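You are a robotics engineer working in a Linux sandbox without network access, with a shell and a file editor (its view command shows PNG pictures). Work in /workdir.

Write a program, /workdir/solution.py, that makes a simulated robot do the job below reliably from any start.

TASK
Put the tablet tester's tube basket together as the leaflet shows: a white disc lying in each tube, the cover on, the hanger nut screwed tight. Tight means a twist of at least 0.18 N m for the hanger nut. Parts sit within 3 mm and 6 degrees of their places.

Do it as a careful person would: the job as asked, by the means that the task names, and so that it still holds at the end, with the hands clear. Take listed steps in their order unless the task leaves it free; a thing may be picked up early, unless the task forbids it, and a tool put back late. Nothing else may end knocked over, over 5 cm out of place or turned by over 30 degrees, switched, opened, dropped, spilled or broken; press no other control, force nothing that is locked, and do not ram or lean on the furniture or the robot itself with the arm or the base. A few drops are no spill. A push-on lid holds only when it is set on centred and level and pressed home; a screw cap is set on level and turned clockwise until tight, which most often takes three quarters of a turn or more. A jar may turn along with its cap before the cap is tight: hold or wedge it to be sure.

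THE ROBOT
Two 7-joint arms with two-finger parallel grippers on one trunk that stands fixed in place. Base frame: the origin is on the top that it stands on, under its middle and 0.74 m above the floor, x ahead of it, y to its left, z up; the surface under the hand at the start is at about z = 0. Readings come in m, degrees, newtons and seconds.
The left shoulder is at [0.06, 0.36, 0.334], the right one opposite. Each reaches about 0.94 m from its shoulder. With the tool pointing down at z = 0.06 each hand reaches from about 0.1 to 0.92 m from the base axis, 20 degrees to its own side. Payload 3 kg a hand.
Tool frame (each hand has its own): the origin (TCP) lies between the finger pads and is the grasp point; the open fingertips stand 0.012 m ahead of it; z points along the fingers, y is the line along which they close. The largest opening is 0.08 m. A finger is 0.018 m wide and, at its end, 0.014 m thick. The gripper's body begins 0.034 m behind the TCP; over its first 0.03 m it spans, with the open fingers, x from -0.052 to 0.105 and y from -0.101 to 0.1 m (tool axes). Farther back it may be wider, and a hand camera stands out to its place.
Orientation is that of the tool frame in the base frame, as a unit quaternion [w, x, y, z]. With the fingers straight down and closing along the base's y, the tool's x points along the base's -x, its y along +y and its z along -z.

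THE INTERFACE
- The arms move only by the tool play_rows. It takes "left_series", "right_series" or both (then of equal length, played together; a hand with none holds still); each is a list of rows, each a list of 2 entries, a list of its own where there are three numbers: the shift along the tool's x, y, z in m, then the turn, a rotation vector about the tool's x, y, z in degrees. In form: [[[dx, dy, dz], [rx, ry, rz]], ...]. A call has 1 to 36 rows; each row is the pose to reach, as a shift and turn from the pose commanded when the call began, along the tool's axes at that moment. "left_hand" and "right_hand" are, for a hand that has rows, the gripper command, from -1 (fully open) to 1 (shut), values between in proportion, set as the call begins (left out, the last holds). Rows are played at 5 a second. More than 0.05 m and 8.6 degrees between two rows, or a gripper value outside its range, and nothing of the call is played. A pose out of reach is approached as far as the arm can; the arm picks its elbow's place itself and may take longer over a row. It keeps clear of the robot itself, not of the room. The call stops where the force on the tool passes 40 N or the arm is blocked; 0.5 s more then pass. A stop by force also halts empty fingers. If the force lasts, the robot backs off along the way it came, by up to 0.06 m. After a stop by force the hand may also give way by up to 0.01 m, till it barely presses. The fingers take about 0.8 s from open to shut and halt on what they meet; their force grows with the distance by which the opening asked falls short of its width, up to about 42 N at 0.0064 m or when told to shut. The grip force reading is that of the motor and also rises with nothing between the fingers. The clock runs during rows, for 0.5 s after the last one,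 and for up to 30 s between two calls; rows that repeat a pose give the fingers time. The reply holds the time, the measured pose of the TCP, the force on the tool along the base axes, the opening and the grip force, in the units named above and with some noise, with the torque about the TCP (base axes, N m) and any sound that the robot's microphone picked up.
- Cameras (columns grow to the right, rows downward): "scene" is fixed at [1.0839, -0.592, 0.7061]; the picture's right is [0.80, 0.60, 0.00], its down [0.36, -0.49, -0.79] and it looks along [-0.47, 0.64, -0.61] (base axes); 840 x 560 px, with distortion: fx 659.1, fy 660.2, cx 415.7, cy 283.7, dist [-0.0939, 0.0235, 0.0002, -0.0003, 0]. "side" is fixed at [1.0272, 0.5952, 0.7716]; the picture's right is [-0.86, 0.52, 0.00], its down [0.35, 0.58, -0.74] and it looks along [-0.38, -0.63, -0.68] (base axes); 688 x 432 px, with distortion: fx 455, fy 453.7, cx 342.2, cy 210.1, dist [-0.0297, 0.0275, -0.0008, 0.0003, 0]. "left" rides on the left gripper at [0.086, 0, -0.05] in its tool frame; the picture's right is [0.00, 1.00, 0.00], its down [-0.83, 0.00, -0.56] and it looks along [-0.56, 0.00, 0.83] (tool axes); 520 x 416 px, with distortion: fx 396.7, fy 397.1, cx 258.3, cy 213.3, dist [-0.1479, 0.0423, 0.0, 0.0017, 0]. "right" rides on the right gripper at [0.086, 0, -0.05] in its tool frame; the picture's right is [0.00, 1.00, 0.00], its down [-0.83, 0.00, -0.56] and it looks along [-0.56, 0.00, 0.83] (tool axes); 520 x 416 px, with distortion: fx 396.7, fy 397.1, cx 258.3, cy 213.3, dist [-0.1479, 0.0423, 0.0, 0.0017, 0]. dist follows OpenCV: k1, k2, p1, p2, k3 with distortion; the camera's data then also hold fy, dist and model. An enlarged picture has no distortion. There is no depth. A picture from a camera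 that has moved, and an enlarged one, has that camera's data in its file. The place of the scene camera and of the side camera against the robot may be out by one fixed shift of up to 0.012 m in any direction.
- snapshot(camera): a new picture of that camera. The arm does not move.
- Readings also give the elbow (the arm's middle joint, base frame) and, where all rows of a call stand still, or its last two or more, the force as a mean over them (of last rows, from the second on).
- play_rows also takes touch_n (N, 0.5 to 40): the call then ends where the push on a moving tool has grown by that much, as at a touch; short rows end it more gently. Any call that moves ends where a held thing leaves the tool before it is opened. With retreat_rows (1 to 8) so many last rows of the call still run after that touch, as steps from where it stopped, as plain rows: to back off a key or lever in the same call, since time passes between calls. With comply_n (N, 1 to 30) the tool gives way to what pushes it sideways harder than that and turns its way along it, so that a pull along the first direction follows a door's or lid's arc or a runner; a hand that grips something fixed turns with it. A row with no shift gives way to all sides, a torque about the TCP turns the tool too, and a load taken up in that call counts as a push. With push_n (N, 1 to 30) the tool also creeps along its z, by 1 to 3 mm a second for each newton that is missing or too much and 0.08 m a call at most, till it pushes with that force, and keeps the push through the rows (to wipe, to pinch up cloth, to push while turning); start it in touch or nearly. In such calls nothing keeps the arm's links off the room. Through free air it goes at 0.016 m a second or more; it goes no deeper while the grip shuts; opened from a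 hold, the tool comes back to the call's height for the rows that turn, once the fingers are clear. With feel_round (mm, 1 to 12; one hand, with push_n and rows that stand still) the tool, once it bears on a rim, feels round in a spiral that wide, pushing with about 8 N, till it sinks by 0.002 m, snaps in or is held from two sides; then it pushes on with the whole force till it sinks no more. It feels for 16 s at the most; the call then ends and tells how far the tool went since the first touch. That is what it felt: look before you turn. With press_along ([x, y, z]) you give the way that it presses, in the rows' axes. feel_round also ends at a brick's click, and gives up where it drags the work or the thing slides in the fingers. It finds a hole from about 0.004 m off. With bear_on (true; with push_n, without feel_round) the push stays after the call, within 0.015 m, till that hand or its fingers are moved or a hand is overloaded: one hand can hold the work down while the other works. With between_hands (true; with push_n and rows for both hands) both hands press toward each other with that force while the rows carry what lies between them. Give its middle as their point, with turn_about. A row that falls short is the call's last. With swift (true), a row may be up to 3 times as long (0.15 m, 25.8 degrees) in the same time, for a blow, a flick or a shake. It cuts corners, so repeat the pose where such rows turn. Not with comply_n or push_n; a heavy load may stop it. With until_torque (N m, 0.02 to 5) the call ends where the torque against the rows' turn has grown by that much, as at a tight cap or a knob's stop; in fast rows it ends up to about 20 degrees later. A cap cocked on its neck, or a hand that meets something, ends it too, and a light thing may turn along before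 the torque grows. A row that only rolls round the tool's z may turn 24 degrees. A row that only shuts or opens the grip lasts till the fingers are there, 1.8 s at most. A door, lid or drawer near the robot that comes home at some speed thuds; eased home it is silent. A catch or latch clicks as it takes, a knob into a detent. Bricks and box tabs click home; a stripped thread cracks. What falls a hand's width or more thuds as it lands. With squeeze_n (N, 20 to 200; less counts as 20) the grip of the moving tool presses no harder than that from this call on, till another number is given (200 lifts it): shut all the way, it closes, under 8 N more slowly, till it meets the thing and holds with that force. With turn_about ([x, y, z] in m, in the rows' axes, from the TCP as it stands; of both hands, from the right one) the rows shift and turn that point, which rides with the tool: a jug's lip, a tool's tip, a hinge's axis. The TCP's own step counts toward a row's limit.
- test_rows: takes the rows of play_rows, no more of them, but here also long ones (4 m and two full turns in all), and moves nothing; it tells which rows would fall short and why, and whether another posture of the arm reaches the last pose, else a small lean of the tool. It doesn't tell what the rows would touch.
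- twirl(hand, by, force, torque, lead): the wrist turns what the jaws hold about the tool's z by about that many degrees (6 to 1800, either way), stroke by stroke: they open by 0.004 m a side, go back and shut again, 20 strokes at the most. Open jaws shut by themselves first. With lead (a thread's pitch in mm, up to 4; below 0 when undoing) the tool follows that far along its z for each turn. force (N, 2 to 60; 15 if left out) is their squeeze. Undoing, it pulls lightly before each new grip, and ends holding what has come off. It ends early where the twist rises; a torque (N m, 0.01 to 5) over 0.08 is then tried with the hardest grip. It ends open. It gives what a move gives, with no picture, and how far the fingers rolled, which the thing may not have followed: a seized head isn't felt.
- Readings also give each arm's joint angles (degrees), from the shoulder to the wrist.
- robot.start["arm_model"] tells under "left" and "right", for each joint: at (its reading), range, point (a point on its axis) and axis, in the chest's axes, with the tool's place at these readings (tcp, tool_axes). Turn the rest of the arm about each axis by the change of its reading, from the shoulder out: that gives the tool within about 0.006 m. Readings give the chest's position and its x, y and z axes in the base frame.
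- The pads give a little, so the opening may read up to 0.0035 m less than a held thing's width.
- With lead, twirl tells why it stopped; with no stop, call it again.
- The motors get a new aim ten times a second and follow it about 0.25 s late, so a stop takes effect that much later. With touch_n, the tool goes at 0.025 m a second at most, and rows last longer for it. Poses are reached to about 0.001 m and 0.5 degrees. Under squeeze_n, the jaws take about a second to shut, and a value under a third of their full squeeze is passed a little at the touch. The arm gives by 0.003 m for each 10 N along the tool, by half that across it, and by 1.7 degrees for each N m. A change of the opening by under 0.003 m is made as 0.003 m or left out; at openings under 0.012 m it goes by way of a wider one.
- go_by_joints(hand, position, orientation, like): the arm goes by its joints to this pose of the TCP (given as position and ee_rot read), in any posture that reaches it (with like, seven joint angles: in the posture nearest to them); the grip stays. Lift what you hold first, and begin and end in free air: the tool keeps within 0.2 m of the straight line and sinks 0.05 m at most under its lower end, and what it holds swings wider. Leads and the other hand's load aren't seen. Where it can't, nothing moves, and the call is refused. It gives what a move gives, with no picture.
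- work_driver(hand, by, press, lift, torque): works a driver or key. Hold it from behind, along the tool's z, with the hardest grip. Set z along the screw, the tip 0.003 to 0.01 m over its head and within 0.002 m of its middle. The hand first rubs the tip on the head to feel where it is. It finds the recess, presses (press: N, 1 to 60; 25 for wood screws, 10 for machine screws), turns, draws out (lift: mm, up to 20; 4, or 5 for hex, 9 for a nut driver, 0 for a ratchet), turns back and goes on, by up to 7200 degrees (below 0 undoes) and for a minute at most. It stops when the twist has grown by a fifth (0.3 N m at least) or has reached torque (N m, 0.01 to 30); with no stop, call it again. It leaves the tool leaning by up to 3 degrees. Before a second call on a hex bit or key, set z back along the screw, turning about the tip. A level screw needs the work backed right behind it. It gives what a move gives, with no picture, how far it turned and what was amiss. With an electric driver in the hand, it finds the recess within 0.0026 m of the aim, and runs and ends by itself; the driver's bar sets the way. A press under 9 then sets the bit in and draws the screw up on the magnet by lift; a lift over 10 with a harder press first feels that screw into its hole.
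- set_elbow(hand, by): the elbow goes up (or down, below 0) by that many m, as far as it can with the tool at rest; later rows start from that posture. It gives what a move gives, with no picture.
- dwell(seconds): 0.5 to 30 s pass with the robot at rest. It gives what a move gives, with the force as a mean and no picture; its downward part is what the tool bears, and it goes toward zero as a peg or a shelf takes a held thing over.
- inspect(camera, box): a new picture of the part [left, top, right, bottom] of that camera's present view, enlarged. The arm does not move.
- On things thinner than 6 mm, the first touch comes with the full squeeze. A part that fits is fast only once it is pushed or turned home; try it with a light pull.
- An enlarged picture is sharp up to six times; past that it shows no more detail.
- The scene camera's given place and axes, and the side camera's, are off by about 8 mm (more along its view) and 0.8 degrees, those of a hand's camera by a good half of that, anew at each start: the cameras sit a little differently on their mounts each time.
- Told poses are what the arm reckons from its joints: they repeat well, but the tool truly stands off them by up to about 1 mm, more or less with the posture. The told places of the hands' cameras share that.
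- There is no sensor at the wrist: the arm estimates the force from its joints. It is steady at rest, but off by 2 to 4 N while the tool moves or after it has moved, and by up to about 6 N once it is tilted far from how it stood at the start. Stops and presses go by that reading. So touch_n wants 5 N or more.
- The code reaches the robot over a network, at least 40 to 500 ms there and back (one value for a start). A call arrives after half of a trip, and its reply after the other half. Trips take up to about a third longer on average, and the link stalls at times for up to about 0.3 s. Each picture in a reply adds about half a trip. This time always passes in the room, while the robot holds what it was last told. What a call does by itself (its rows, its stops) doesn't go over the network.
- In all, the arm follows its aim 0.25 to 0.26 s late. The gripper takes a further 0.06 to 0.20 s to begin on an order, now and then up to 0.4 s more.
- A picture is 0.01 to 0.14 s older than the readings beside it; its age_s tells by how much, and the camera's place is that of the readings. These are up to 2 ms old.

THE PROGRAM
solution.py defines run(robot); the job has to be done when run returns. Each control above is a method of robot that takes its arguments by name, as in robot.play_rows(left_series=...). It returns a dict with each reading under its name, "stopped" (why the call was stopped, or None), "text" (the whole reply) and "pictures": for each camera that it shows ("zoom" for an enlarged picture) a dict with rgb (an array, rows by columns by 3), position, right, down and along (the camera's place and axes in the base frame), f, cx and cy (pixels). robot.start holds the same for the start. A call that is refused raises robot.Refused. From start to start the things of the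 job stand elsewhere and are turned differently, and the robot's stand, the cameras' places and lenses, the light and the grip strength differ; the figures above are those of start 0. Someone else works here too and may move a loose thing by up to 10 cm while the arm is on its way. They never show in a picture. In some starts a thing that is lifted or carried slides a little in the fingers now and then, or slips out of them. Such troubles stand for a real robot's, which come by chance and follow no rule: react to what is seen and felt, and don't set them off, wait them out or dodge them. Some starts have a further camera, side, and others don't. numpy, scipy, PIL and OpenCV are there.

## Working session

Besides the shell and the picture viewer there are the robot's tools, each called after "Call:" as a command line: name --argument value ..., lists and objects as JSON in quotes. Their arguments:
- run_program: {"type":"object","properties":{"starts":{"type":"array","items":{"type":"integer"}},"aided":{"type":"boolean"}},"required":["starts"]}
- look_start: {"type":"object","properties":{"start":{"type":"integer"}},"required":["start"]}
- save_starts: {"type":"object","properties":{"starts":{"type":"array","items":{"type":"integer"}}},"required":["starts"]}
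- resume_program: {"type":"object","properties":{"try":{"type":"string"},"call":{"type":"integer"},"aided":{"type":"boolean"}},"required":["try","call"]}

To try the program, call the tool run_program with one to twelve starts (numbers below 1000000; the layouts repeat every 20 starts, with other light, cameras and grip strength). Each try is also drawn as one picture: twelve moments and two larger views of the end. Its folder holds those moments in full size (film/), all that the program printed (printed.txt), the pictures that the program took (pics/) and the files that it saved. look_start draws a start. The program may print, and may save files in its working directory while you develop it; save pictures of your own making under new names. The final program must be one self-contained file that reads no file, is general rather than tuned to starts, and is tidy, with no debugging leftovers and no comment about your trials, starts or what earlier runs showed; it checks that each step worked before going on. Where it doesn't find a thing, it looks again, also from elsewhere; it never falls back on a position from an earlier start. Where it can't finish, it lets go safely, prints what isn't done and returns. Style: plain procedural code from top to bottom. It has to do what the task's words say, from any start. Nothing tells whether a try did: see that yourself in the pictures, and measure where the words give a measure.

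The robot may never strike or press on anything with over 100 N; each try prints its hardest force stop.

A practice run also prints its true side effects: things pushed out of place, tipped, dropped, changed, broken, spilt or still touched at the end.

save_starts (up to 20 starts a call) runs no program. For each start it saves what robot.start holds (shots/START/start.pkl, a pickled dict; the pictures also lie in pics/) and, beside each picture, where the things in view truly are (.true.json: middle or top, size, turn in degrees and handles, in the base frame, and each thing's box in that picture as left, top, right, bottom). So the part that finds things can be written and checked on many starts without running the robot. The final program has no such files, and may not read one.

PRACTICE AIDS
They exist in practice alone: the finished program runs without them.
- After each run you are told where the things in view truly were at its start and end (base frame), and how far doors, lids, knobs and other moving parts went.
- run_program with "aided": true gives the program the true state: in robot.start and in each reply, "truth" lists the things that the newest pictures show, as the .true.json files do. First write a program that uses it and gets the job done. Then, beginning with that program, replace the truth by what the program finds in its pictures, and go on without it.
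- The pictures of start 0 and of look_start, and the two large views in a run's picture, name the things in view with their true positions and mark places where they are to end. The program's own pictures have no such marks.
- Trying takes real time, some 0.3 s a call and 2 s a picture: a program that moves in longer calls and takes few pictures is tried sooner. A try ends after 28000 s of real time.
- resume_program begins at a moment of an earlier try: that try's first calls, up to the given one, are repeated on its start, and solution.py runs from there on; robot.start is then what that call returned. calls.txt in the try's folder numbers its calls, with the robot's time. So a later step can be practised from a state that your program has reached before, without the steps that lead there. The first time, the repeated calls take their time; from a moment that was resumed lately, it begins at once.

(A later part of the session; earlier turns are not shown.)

```bash
cd /workdir && cat src/40_arm.py && cat src/90_run.py && cat runs/039_start80/log.txt | tail -60
```

```text
# ---------------------------------------------------------------- the arms: reach, room and moves

TIP = 12.0 * MM          # how far the fingertips stand ahead of the TCP
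TRAVEL = 0.145           # what travels at this height clears everything on the mat
UNSEEN = 0.29            # until the table has been surveyed, all below this height counts as taken
ARM_GIVE = 0.47 * MM     # how far the commanded pose lies beyond the tool for each newton of push
FINGERS_DOWN = np.diag([-1.0, 1.0, -1.0])


def posture(yaw, pitch=0.0, roll=0.0):
    """The tool's orientation. A pitch above zero leans it so that the camera is on the upper side."""
    return Rotation.from_euler("ZYX", [yaw, pitch, roll], degrees=True).as_matrix() @ FINGERS_DOWN


def azimuth(hand, place):
    return bearing(place - S["arm"][hand]["point"][0])


def angles_of(hand, tool):
    """Yaw, pitch and roll of a tool pose, with the yaw counted the way that the wrist can turn."""
    yaw, pitch, roll = Rotation.from_matrix(tool[:3, :3] @ FINGERS_DOWN).as_euler("ZYX", degrees=True)
    middle = azimuth(hand, tool[:3, 3]) - 45.0 * SIDE[hand]
    return np.array([middle + wrap(yaw - middle), pitch, roll])


def arm_chain(hand, joints):
    """The tool's pose, and a point on each joint's axis with that axis, at these joint angles."""
    arm, moved, points, axes = S["arm"][hand], np.eye(4), [], []
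    for point, axis, angle in zip(arm["point"], arm["axis"], np.radians(joints - arm["at"])):
        points.append(carry(moved, point))
        axes.append(moved[:3, :3] @ axis)
        step = cv2.Rodrigues(axis * angle)[0]
        moved = moved @ frame(point - step @ point, step)
    return moved @ arm["tool"], np.array(points), np.array(axes)


def solve_arm(hand, tool):
    """Joint angles and joint places for a tool pose, or None where the arm would come near a limit."""
    swivel = -SIDE[hand] * azimuth(hand, tool[:3, 3])
    joints = np.array([swivel, 15.0, 0.0, 105.0, 0.0, 65.0, swivel + SIDE[hand] * angles_of(hand, tool)[0]])
    for _ in range(25):
        reached, points, axes = arm_chain(hand, joints)
        miss = np.r_[tool[:3, 3] - reached[:3, 3], 0.3 * cv2.Rodrigues(tool[:3, :3] @ reached[:3, :3].T)[0].ravel()]
        if norm(miss) < 1.0 * MM:
            low, high = [-120, -60, -90, 34, -100, -15, -195], [120, 85, 90, 165, 100, 160, 105]
            return (joints, points) if np.all((joints > low) & (joints < high)) else None
        change = np.c_[np.cross(axes, reached[:3, 3] - points), 0.3 * axes].T * [1, 1, 0.3, 1, 1, 1, 1]
        step = np.degrees(change.T @ np.linalg.solve(change @ change.T + 2e-4 * np.eye(6), miss))
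        joints = joints + step * [1, 1, 0.3, 1, 1, 1, 1] * min(1.0, 25.0 / np.abs(step).max())
    return None


def block(xs, ys, zs, spacing):
    """Points on the faces of a box, all given in mm."""
    lines = [np.linspace(a, b, int(np.ceil((b - a) / spacing)) + 1) for a, b in (xs, ys, zs)]
    points = np.stack(np.meshgrid(*lines), axis=-1).reshape(-1, 3)
    return points[((points == points.min(axis=0)) | (points == points.max(axis=0))).any(axis=1)] * MM


PAD = block((-9, 9), (0, 14), (-6, 12), 3.6)
FINGER = np.concatenate([block((-10, 10), (0, 14 + 0.65 * min(17, -6 - z)), (z, z), 5) for z in (-12, -18, -24, -30)])
PALM = np.concatenate(
    [block((-19, 19), (-101, 101), (-50, -34), 9), block((-31, 31), (-101, 101), (-105, -58), 13),
     block((-52, -28), (-18, 18), (-86, -49), 9), block((30, 85), (-12, 12), (-90, -72), 12),
     block((-13, 13), (-16, 16), (-13, 13), 9) @ turn([0, 1, 0], -34.0).T + np.array([96.5, 0, -67]) * MM]
    + [50 * MM * heading(20.0 * np.arange(18)) - z * UP for z in np.arange(0.11, 0.27, 0.02)])


def hand_points(opening):
    """Points on the hand in its tool frame, and the gap that each is to keep from other things."""
    finger = np.concatenate([PAD, FINGER]) + [0.0, opening / 2, 0.0]
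    gaps = np.r_[np.full(len(PAD), 0.8 * MM), np.full(len(FINGER), 2.0 * MM)]
    return np.concatenate([finger, finger * [1, -1, 1], PALM]), np.r_[gaps, gaps, np.full(len(PALM), 5.0 * MM)]


def part_points(kind):
    """Points on a part's surface, in its own frame."""
    radius, height = MODELS[kind]["radius"], MODELS[kind]["height"]
    rims = {"nut": [(radius, 0.0), (radius, 14 * MM), (9 * MM, 35 * MM), (2 * MM, height)],
            "plate": [(radius, 0.0), (radius, 6 * MM), (11 * MM, height)],
            "cover": [(radius, 0.0), (9 * MM, height)]}.get(kind, [(radius, z) for z in np.linspace(0, height, 5)])
    return np.concatenate([r * heading(15.0 * np.arange(24)) + z * UP for r, z in rims])


def bulk_of(kind):
    """Cylinders (radius, foot, top) that enclose a part."""
    radius, height = MODELS[kind]["radius"], MODELS[kind]["height"]
    return {"plate": [(radius, 0.0, 6 * MM), (11 * MM, 0.0, height)], "cover": [(radius, 0.0, 2 * MM), (9 * MM, 0.0, height)],
            "nut": [(radius, 0.0, 14 * MM), (9.5 * MM, 0.0, height)]}.get(kind, [(radius, 0.0, height)])


def obstacles(but=None, basket=True):
    """The cylinders (pose, radius, foot, top) to keep clear of: pegs, loose parts and the basket."""
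    found = [(frame(peg), 10 * MM, 0.0, MAT_TOP + 11 * MM) for peg in S["pegs"]]
    found += [(part["pose"], *size) for part in S["parts"] if part is not but for size in bulk_of(part["kind"])]
    if basket and "basket" in S:
        top = 86 * MM if has("tube") else 56 * MM if has("plate") else 14 * MM
        middle = (13 * MM, 149 * MM) if S["nut tried"] else (11 * MM if has("plate") else 8 * MM, 109 * MM)
        found += [(S["basket"], 48 * MM, 0.0, top), (S["basket"], middle[0], 0.0, middle[1])]
        found += [(S["basket"] @ frame(rod), 6 * MM, 0.0, 66 * MM) for rod in RODS]
    return found


def outside(*excess):
    """The distance from a solid, given how far points lie beyond each of its bounds."""
    excess = np.stack(excess)
    return np.linalg.norm(np.maximum(excess, 0.0), axis=0) + np.minimum(excess.max(axis=0), 0.0)


def room_at(points, cylinders, floor=True):
    """How far each point is from the table, the mat, the leaflet and the cylinders."""
    if "leaflet" not in S:
        return points[:, 2] - UNSEEN
    width, height, lean = LEAFLET
    board = carry(invert(S["leaflet"] @ frame([0, 0, 0], turn([0, 1, 0], -lean))), points)
    room = outside(board[:, 0] - 2 * MM, np.abs(board[:, 1]) - width / 2 - 5 * MM, board[:, 2] - height - 15 * MM)
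    if floor:
        room = np.minimum(np.minimum(room, points[:, 2]), outside(beyond_mat(points), points[:, 2] - MAT_TOP))
    low, high = points[:, :2].min(axis=0) - 0.15, points[:, :2].max(axis=0) + 0.15
    for pose, radius, foot, top in cylinders:
        if np.all((pose[:2, 3] > low) & (pose[:2, 3] < high)):
            local = (points - pose[:3, 3]) @ pose[:3, :3]
            height = np.abs(local[:, 2] - (foot + top) / 2) - (top - foot) / 2
            room = np.minimum(room, outside(np.hypot(local[:, 0], local[:, 1]) - radius, height))
    return room


def hand_room(tool, opening, cylinders):
    """The room that the pads have to spare, and the room that the rest of the hand has."""
    points, gaps = hand_points(opening)
    spare = room_at(carry(tool, points), cylinders) - gaps
    return float(spare[gaps < MM].min()), float(spare[gaps > MM].min())


def arm_fits(hand, tool):
    """Whether the arm reaches a tool pose, with its wrist and forearm clear of the things on the table."""
    solved = solve_arm(hand, tool)
    if solved is None:
        return False
    elbow, wrist = solved[1][3], solved[1][4]
    links = np.concatenate([np.linspace(elbow, wrist, 8), np.linspace(wrist, carry(tool, -0.207 * UP), 3)])
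    return room_at(links, obstacles()).min() > 0.085


def path_between(hand, start, end, pace=1.0):
    """Poses along the straight way between two tool poses, easing in and out; pace 1 is the arm's usual speed."""
    a, b = angles_of(hand, start), angles_of(hand, end)
    count = int(max(1, np.ceil(max(norm(end[:3, 3] - start[:3, 3]) / 0.032, norm(b - a) / 6.0) / pace)))
    shares = np.linspace(0.0, 1.0, count + 1)[1:]
    shares = 0.45 * shares + 0.55 * shares ** 2 * (3 - 2 * shares)
    return [frame(start[:3, 3] + s * (end[:3, 3] - start[:3, 3]), posture(*(a + s * (b - a)))) for s in shares]


def note(reading):
    """Keep a reply's readings."""
    S["now"] = reading
    for hand in HANDS:
        w, x, y, z = reading[hand + "_ee_rot"]
        S["tool"][hand] = frame(reading[hand + "_position"] + S["sag"][hand] * UP, Rotation.from_quat([x, y, z, w]).as_matrix())
    return reading


def opening_of(hand):
    return float(S["now"][hand + "_grip_width"])


def stands_at(hand, tool):
    miss = difference(S["tool"][hand], tool)
    return norm(miss[:3]) < 2.5 * MM and norm(miss[3:]) < 0.02


def play(hand, poses, **options):
    """Play tool poses as rows. Gives the reason for a stop, or None.
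    Rows count from the commanded pose, which isn't told, and the tool comes to rest a little off it each time. So the
    commanded pose is reckoned along, and drawn part of the way towards each reading. An arm that lags is given time."""
    while poses:
        count = len(poses) if len(poses) <= 36 else 28
        steps = [invert(S["aim"][hand]) @ pose for pose in poses[:count]]
        rows = [[step[:3, 3].tolist(), Rotation.from_matrix(step[:3, :3]).as_rotvec(degrees=True).tolist()]
                for step in steps]
        stopped = note(S["robot"].play_rows(**{hand + "_series": rows}, **options))["stopped"]
        last = poses[count - 1]
        if not (stopped or "push_n" in options or stands_at(hand, last)):
            log("settling", difference(S["tool"][hand], last) * [1e3, 1e3, 1e3, 57.3, 57.3, 57.3])  # dev
            stopped = note(S["robot"].play_rows(**{hand + "_series": [[[0, 0, 0], [0, 0, 0]]] * 5}))["stopped"]
        arrived = not stopped and stands_at(hand, last)
        S["aim"][hand] = nudged(last, 0.35 * difference(S["tool"][hand], last)) if arrived else S["tool"][hand]
        if stopped:
            log("stopped", hand, stopped[:130], S["now"][hand + "_ft_force"])  # dev
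            return stopped
        poses = poses[count:]
    return None


def move(hand, *tools, pace=1.0, **options):
    """Go through these tool poses in straight lines, and come to rest at the last."""
    poses, start = [], S["aim"][hand]
    for tool in tools:
        poses += path_between(hand, start, tool, pace) + [tool]
        start = tool
    stopped = play(hand, poses, **options)
    miss = difference(S["tool"][hand], tools[-1])
    if stopped or norm(miss[:3]) > 6 * MM or norm(miss[3:]) > 0.05:
        log("MISS", miss * [1e3, 1e3, 1e3, 57.3, 57.3, 57.3], S["now"][hand + "_joint angles"])  # dev
        raise Trouble(f"the {hand} arm {'was stopped' if stopped else 'fell short'} on its way")


def lower(hand, tool, force=7.0):
    """Go slowly to a tool pose below, but no farther than the first touch. Gives how much higher the tool stays."""
    last = [shifted(tool, height * MM * UP) for height in (3.0, 2.0, 1.0, 0.0, 0.0)]
    play(hand, path_between(hand, S["aim"][hand], last[0], 0.3) + last[1:], touch_n=force)
    return S["tool"][hand][2, 3] - tool[2, 3]


def set_fingers(hand, opening, **options):
    command = float(np.clip(1.0 - opening / 0.04, -1.0, 1.0))
    play(hand, [S["aim"][hand]] * 2, **{hand + "_hand": command}, **options)


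def moving_points(hand):
    """Points on the hand and on what it holds, in its tool frame. Empty fingers may open or shut on the way."""
    held = S["held"][hand]
    points = [hand_points(opening)[0][::3] for opening in ([opening_of(hand)] if held else [0.02, 0.05, 0.08])]
    return np.concatenate(points + ([carry(held["in hand"], part_points(held["kind"]))] if held else []))


def lifted(hand, tool, height):
    """The tool pose, raised until nothing of the hand or its load is lower than the height."""
    return shifted(tool, max(0.0, height - carry(tool, moving_points(hand))[:, 2].min()) * UP)


def route(hand, end):
    """Waypoints to a tool pose that lead up, across in free air and down, or None."""
    start, points = S["aim"][hand], moving_points(hand)
    for height, via_x in ((TRAVEL, None), (TRAVEL + 0.02, 0.53), (TRAVEL + 0.06, None), (0.24, 0.53), (0.32, 0.56)):
        up, over = lifted(hand, start, height), lifted(hand, end, height)
        ways = [up, over]
        if via_x:
            yaw, y = (angles_of(hand, up)[0] + angles_of(hand, over)[0]) / 2, (up[1, 3] + over[1, 3]) / 2
            ways.insert(1, lifted(hand, frame([via_x, y, 0.0], posture(yaw)), height))
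        across = [pose for a, b in zip(ways, ways[1:]) for pose in path_between(hand, a, b)]
        if (all(room_at(carry(pose, points), obstacles()).min() > 12 * MM for pose in across)
                and all(arm_fits(hand, pose) for pose in across[::-2])):
            ways = [start] + ways + [end]
            return [b for a, b in zip(ways, ways[1:]) if norm(difference(a, b)) > 1e-4] or [end]
    return None


def park(hand):
    """Take a hand out to its own side, clear of the work."""
    if S["tool"][hand][1, 3] * SIDE[hand] < 0.56 or S["tool"][hand][2, 3] < 0.28:
        travel(hand, frame([0.40, 0.60 * SIDE[hand], 0.32], posture(0.0)), alone=False)


def travel(hand, end, alone=True, **options):
    """Go to a tool pose by way of free air, with the other hand out of the way."""
    if alone:
        park(HANDS[hand == "left"])
    ways = route(hand, end)
    if ways is None:
        raise Trouble(f"the {hand} arm has no clear way")
    move(hand, *ways, pace=1.0 if S["held"][hand] is None else 0.8, **options)


# ---------------------------------------------------------------- the job

MAX_MISHAPS = 6  # at one step
# Pictures that show something quite unforeseen may also end in an error of the arithmetic.
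FAILURES = (Trouble, ArithmeticError, LookupError, ValueError, StopIteration, cv2.error)
SURVEY_SHIFTS = ((0.0, 0.0), (0.03, 0.07), (-0.02, -0.05), (0.02, 0.12))


def begin(robot):
    """Take in what the robot tells at the start."""
    start = robot.start
    S.clear()
    S.update(robot=robot, tool={}, arm={}, mount={}, white={}, pegs=[], parts=[], fitted=[], mistaken=[], surveys=0,
             calibrated=set(), twist=None, held=dict.fromkeys(HANDS), sag=dict.fromkeys(HANDS, 0.0))
    S["mount error"], S["whole view"], S["nut tried"] = {hand: np.eye(4) for hand in HANDS}, {}, False
    note(start)
    chest = frame(start["chest position"], np.transpose(start["chest axes"]))
    for hand in HANDS:
        model = start["arm_model"][hand]
        tool = chest @ frame(model["tcp"], Rotation.from_matrix(np.transpose(model["tool_axes"])).as_matrix())
        S["arm"][hand] = dict(at=np.array(model["at"]), point=carry(chest, model["point"]), tool=tool,
                              axis=unit(model["axis"]) @ chest[:3, :3].T)
        picture = start["pictures"][hand]
        S["mount"][hand] = invert(frame(S["tool"][hand][:3, 3], tool[:3, :3])) @ frame(picture["position"], axes_of(picture))
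        S["whole view"][hand] = make_view(hand, picture)
    S["aim"] = dict(S["tool"])


def still_loose(kind):
    """How many parts of a kind have yet to be found on the table."""
    in_hands = sum(held is not None and held["kind"] == kind for held in S["held"].values())
    return sum(step[0] == kind and step not in S["fitted"] for step in STEPS) - in_hands


def see_basket_anew(pose):
    """Make sure from close by that the basket is near this pose. Its holes look alike after a turn by 60 degrees,
    and only the rods tell the two apart."""
    hand = next(hand for hand in hands_for(dict(pose=pose)) if not S["held"][hand])
    views, model = views_round(hand, carry(pose, 0.06 * UP), basket_points(), 2, distance=0.27), basket_model()
    start = pose
    for reach, steps in ((4 * MM, SCATTER), (2 * MM, AXIS)):
        poses = [spun(pose, spin) for spin in range(-30, 30, 5)] + [shifted(pose, step) for step in steps]
        pose = best_fit(model, poses, views, reach, stiffness(6 * MM, MM, 0.1, 4.0), 0.6 * MM)[0]
    spin = bearing((invert(start) @ pose)[:3, 0])
    near, far = (spun(pose, wrap(spin, 60.0) - spin + more) for more in (0.0, -60.0 * np.sign(wrap(spin, 60.0))))
    supports = [agreement(model, one, views) for one in (near, far)]
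    S["basket"] = far if supports[1] > supports[0] + 0.045 else near
    log("basket again", supports, S["basket"][:3, 3] * 1e3, bearing(S["basket"][:3, 0]))  # dev
    return max(supports) > 0.48


def locate_basket(views):
    """Find the basket in the survey's pictures. The first time, the cameras are calibrated on it."""
    known = bearing(S.get("basket", np.eye(4))[:3, 0])
    for pose in find_basket(views):
        if len(S["calibrated"]) == 2:
            S["basket"] = frame(pose[:3, 3], turn(UP, known))
            found = see_basket_anew(S["basket"])
        else:
            S["basket"], hands = pose, sorted(HANDS, key=lambda hand: S["tool"][hand][1, 3] * SIDE[hand])
            found = all(hand in S["calibrated"] or calibrate(hand) for hand in hands)
        if found:
            return
    raise Trouble("the basket's base is not to be found")


def survey():
    """Find the furniture, the basket and the loose parts. While some are missing or doubtful, look from other places too."""
    views = []
    for _ in range(2):
        shift = SURVEY_SHIFTS[S["surveys"] % len(SURVEY_SHIFTS)]
        S["surveys"] += 1
        fresh = survey_views(shift)
        for hand in HANDS:
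            S["white"].setdefault(hand, table_colour([view for view in fresh if view["hand"] == hand]))
        for view in fresh:
            colour_layers(view)
        if not views:
            if len(S["calibrated"]) < 2:
                find_furniture(fresh)
            locate_basket(fresh)
        views += fresh
        find_furniture(views)
        counts = {kind: still_loose(kind) for kind in SEAT_HEIGHTS}
        S["parts"], S["pegs"] = find_loose(views, counts)
        log("pegs", len(S["pegs"]))  # dev
        for part in S["parts"]:  # dev
            log("found", part["kind"], part["support"], part["pose"][:3, 3] * 1e3, tilt_of(part["pose"]), against(part["kind"], part["pose"]))  # dev
        if sum(part["support"] > 0.45 for part in S["parts"]) == sum(counts.values()):
            break


def choose(kind):
    """The part of a kind to take next: one that stands and can be got at, if there is one."""
    parts = sorted([part for part in S["parts"] if part["kind"] == kind],
                   key=lambda part: (not stands(part), -part["support"]))
    if not parts:
        raise Trouble(f"no {kind} is to be found")
    handy = [part for part in parts if any(grip_from_above(hand, part) for hand in hands_for(part))]
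    return handy[0] if handy else next((part for part in parts if within_grasp(part)), parts[0])


def get_clear():
    """After a mishap: note what the hands still hold, and raise them."""
    for hand in HANDS:
        note(S["robot"].dwell(seconds=0.5))
        if S["held"][hand] and not grips(hand):
            S["held"][hand] = None
        if not S["held"][hand] and opening_of(hand) < 0.012:
            set_fingers(hand, 0.012)
        raised = lifted(hand, S["aim"][hand], TRAVEL)
        play(hand, path_between(hand, S["aim"][hand], raised, 0.4) + [raised])


def holder():
    return next((hand for hand in HANDS if S["held"][hand]), None)


def take_stock(kind):
    """After a mishap a part that isn't on the table may be in the basket: in a place, or stuck on the way to one."""
    hand = next(hand for hand in hands_for(dict(pose=S["basket"])) if not S["held"][hand])
    for step in sorted(STEPS, key=lambda step: step in S["fitted"]):
        missing = sum(part["kind"] == kind and part["support"] > 0.5 for part in S["parts"]) < still_loose(kind)
        if missing and step[0] == kind and (step not in S["fitted"] or kind == "disc") and not holder():
            check_place(hand, *step)


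def fit_part(kind, number, mishaps):
    """Get a part of this kind, unless a hand still holds one well, and put it in its place."""
    doubtful = mishaps > 1
    for _ in range(3):
        hand = holder()
        if hand and (doubtful or S["held"][hand]["kind"] != kind or askew(S["held"][hand])):
            put_down(hand)
        if kind == "plate" and not holder() and mishaps < 3:
            clear_round_basket()
        hand = holder() or fetch(choose(kind))
        doubtful = not enter(hand, kind, number)
        if doubtful:
            continue
        if kind == "nut":
            start_thread(hand)
        let_go(hand, 7 * MM)
        if not check_place(hand, kind, number):
            raise Trouble(f"the {kind} is not in the basket")
        if (kind, number) in S["fitted"]:
            return
    raise Trouble(f"the {kind} does not go home")


def next_step():
    return next((step for step in STEPS if step not in S["fitted"]), None)


def work():
    """Take the steps in their order. After a mishap, look at everything afresh and try the step again."""
    mishaps, in_all = 0, 0
    while S["twist"] is None and mishaps < MAX_MISHAPS and in_all < 4 * MAX_MISHAPS:
        try:
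            checkpoint()  # dev
            if mishaps:
                get_clear()
                S["fitted"] = [step for step in S["fitted"] if step[0] != "nut"]
            if mishaps or not S["surveys"]:
                survey()
            if mishaps:
                take_stock(next_step()[0])
            if next_step():
                fit_part(*next_step(), mishaps)
            else:
                S["twist"] = screw_tight()
            mishaps = 0
        except (*FAILURES, S["robot"].Refused) as trouble:
            log("ERROR", traceback.format_exc()) if not isinstance(trouble, Trouble) else None  # dev
            print(f"At the {(next_step() or STEPS[-1])[0]}: {trouble}.")
            log("TROUBLE", trouble)  # dev
            mishaps, in_all = mishaps + 1, in_all + 1


def finish():
    """Put down what is still held, take both hands clear of the work and tell how far the job got."""
    for hand in HANDS:
        for tidy in (get_clear, lambda: S["held"][hand] and put_down(hand), lambda: park(hand)):
            try:
                tidy()
            except (*FAILURES, S["robot"].Refused) as trouble:
                print(f"While clearing away: {trouble}.")
    if S["twist"] is None:
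        undone = [kind for kind, number in STEPS if (kind, number) not in S["fitted"]]
        print("Not done: " + ", ".join(undone + ["tightening the nut"]) + ".")
    elif S["twist"] < TIGHT:
        print(f"Not done: the basket is together, but the twist on its nut reached only {S['twist']:.2f} N m.")
    else:
        print(f"The basket is together and its nut is tight, at {S['twist']:.2f} N m.")


def job():
    work()
    finish()


def run(robot):
    begin(robot)
    job()
1582.4 c620 v4 stopped right stopped in row 5 (right hand): the force on the tool changed by as much as was asked; the commanded pose now lies on the row's lin [0.10 -1.50 2.20]
1584.3 c621 v4 gripped 25.20 26.80 in hand [-0.34 -0.03 10.43] [-0.00 0.00 -1.00]
1588.9 c623 v4 settling [-0.50 -0.10 12.79 -0.03 -0.11 0.14]
1594.0 c626 v4 settling [-0.70 -0.60 -12.77 0.43 0.23 -0.00]
1598.2 c629 v5 basket 0.84 change [-1.11 0.03 0.05 0.01 0.00 -0.15]
1598.2 c629 v5 nut on post 0.95 [571.40 -16.48 107.24] rise -0.25 ring 163.21 base 100.79  []
1601.8 c631 v5    reply play_rows stopped in row 5 (right hand): the force on the tool changed by as much as was asked; the commanded pose now lies on the row's line, as far along as the tool got
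1603.8 c631 v5 stopped right stopped in row 5 (right hand): the force on the tool changed by as much as was asked; the commanded pose now lies on the row's lin [0.40 -1.20 1.80]
1605.7 c632 v5 gripped 25.20 26.40 in hand [-0.24 -0.03 10.32] [-0.00 0.00 -1.00]
1612.0 c635 v5 settling [-0.80 0.00 12.59 0.05 -0.25 0.00]
1617.1 c638 v5 settling [-0.30 -0.40 -12.19 0.30 0.63 -0.00]
1621.3 c641 v6 basket 0.85 change [-0.39 -0.02 -0.06 0.00 0.01 0.27]
1621.3 c641 v6 nut on post 0.95 [571.86 -16.44 107.11] rise -0.33 ring 122.43 base 101.07  []
1624.8 c643 v6    reply play_rows stopped in row 4 (right hand): the force on the tool changed by as much as was asked; the commanded pose now lies on the row's line, as far along as the tool got
1626.6 c643 v6 stopped right stopped in row 4 (right hand): the force on the tool changed by as much as was asked; the commanded pose now lies on the row's lin [-0.30 -0.70 2.40]
1628.5 c644 v6 gripped 25.60 26.80 in hand [-0.11 0.05 10.74] [-0.01 -0.01 -1.00]
1633.2 c646 v6 settling [-0.20 -0.20 12.79 -0.08 0.14 -0.14]
1638.2 c649 v6 settling [-1.50 -0.20 -12.86 0.08 -0.14 0.00]
1642.5 c652 v7 basket 0.84 change [-1.13 -0.07 -0.17 0.00 0.00 -0.25]
1642.5 c652 v7 nut on post 0.98 [571.95 -16.37 107.12] rise -0.15 ring 83.69 base 100.81  []
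1646.0 c654 v7    reply play_rows stopped in row 5 (right hand): the force on the tool changed by as much as was asked; the commanded pose now lies on the row's line, as far along as the tool got
1648.1 c654 v7 stopped right stopped in row 5 (right hand): the force on the tool changed by as much as was asked; the commanded pose now lies on the row's lin [-0.40 -1.90 2.20]
1650.0 c655 v7 gripped 25.20 26.50 in hand [-0.57 0.01 10.34] [0.00 -0.00 -1.00]
1656.1 c658 v7 settling [-0.40 -0.20 12.69 0.00 0.00 0.00]
1661.1 c661 v7 settling [-0.80 -1.10 -12.86 0.08 -0.14 0.00]
1665.3 c664 v8 basket 0.85 change [-0.79 0.17 -0.13 0.01 -0.00 0.32]
1665.3 c664 v8 nut on post 0.95 [571.86 -15.84 106.66] rise -0.48 ring 35.36 base 101.14  []
1669.0 c666 v8    reply play_rows stopped in row 5 (right hand): the force on the tool changed by as much as was asked; the commanded pose now lies on the row's line, as far along as the tool got
1671.0 c666 v8 stopped right stopped in row 5 (right hand): the force on the tool changed by as much as was asked; the commanded pose now lies on the row's lin [0.50 -0.90 2.30]
1672.9 c667 v8 gripped 24.80 27.10 in hand [-1.14 0.04 10.70] [0.00 -0.01 -1.00]
1678.3 c669 v8 settling [-0.70 -0.20 12.99 -0.02 -0.25 -0.10]
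1683.3 c672 v8 settling [-0.60 0.20 -13.10 0.00 -0.00 -0.57]
1688.4 c675 v9 basket 0.81 change [-0.47 0.77 -0.14 0.01 -0.00 -0.77]
1688.4 c675 v9 nut on post 0.94 [571.76 -15.79 106.49] rise -0.52 ring 156.13 base 100.37  []
1692.0 c677 v9    reply play_rows stopped in row 3 (right hand): the force on the tool changed by as much as was asked; the commanded pose now lies on the row's line, as far along as the tool got
1693.7 c677 v9 stopped right stopped in row 3 (right hand): the force on the tool changed by as much as was asked; the commanded pose now lies on the row's lin [0.90 -1.00 1.90]
1695.6 c678 v9 gripped 25.60 26.80 in hand [-0.06 0.02 10.77] [-0.01 -0.00 -1.00]
1702.5 c681 v9 settling [-0.60 -0.70 13.09 0.00 0.00 -0.16]
1707.5 c684 v9 settling [-0.40 0.60 -12.73 0.00 0.00 -0.57]
1712.5 c687 v10 basket 0.80 change [-2.02 4.48 -0.09 0.02 -0.00 -11.24]
1712.5 c687 v10 nut on post 0.95 [569.91 -11.62 106.39] rise -0.52 ring 146.37 base 89.13  []
1742.4 c689 v10    reply play_rows stopped in row 5 (right hand): the force on the tool changed by as much as was asked; the commanded pose now lies on the row's line, as far along as the tool got
1744.6 c689 v10 stopped right stopped in row 5 (right hand): the force on the tool changed by as much as was asked; the commanded pose now lies on the row's lin [-0.40 -1.00 1.70]
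1746.5 c690 v10 gripped 24.80 27.40 in hand [-0.28 0.02 10.77] [-0.00 -0.00 -1.00]
1752.1 c692 v10 settling [-1.10 -0.60 12.79 0.04 -0.16 -0.26]
1757.2 c695 v10 settling [0.60 1.10 -12.83 0.00 0.00 -0.47]
1762.2 c698 v11 basket 0.80 change [-3.71 6.76 0.01 0.02 -0.01 -11.11]
1762.2 c698 v11 nut on post 0.95 [564.83 -6.22 106.35] rise -0.57 ring 145.47 base 78.03  []
1792.5 c700 v11    reply play_rows stopped in row 5 (right hand): the force on the tool changed by as much as was asked; the commanded pose now lies on the row's line, as far along as the tool got
1794.6 c700 v11 stopped right stopped in row 5 (right hand): the force on the tool changed by as much as was asked; the commanded pose now lies on the row's lin [-0.80 -0.70 2.20]
1796.5 c701 v11 gripped 25.60 26.30 in hand [-0.57 -0.01 11.01] [-0.00 0.00 -1.00]
1803.4 c704 v11 settling [-0.80 0.20 12.99 -0.06 -0.10 -0.51]
1808.4 c707 v11 settling [0.30 -0.10 -13.79 0.06 0.10 -0.51]
1813.5 c710 v12 basket 0.73 change [-3.95 8.02 0.02 0.02 -0.01 -12.91]
1813.5 c710 v12 nut on post 0.97 [560.51 1.21 106.39] rise -0.55 ring 143.38 base 65.12  []
1844.2 c712 v12    reply play_rows stopped in row 5 (right hand): the force on the tool changed by as much as was asked; the commanded pose now lies on the row's line, as far along as the tool got
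1846.2 c712 v12 stopped right stopped in row 5 (right hand): the force on the tool changed by as much as was asked; the commanded pose now lies on the row's lin [0.00 -1.00 2.70]
1848.1 c713 v12 gripped 24.80 26.60 in hand [-0.40 -0.01 10.97] [-0.00 0.00 -1.00]
1853.6 c715 v12 settling [-0.90 -0.10 13.09 0.00 0.00 -0.16]
1856.9 c717 v12 cpu 99.63
```

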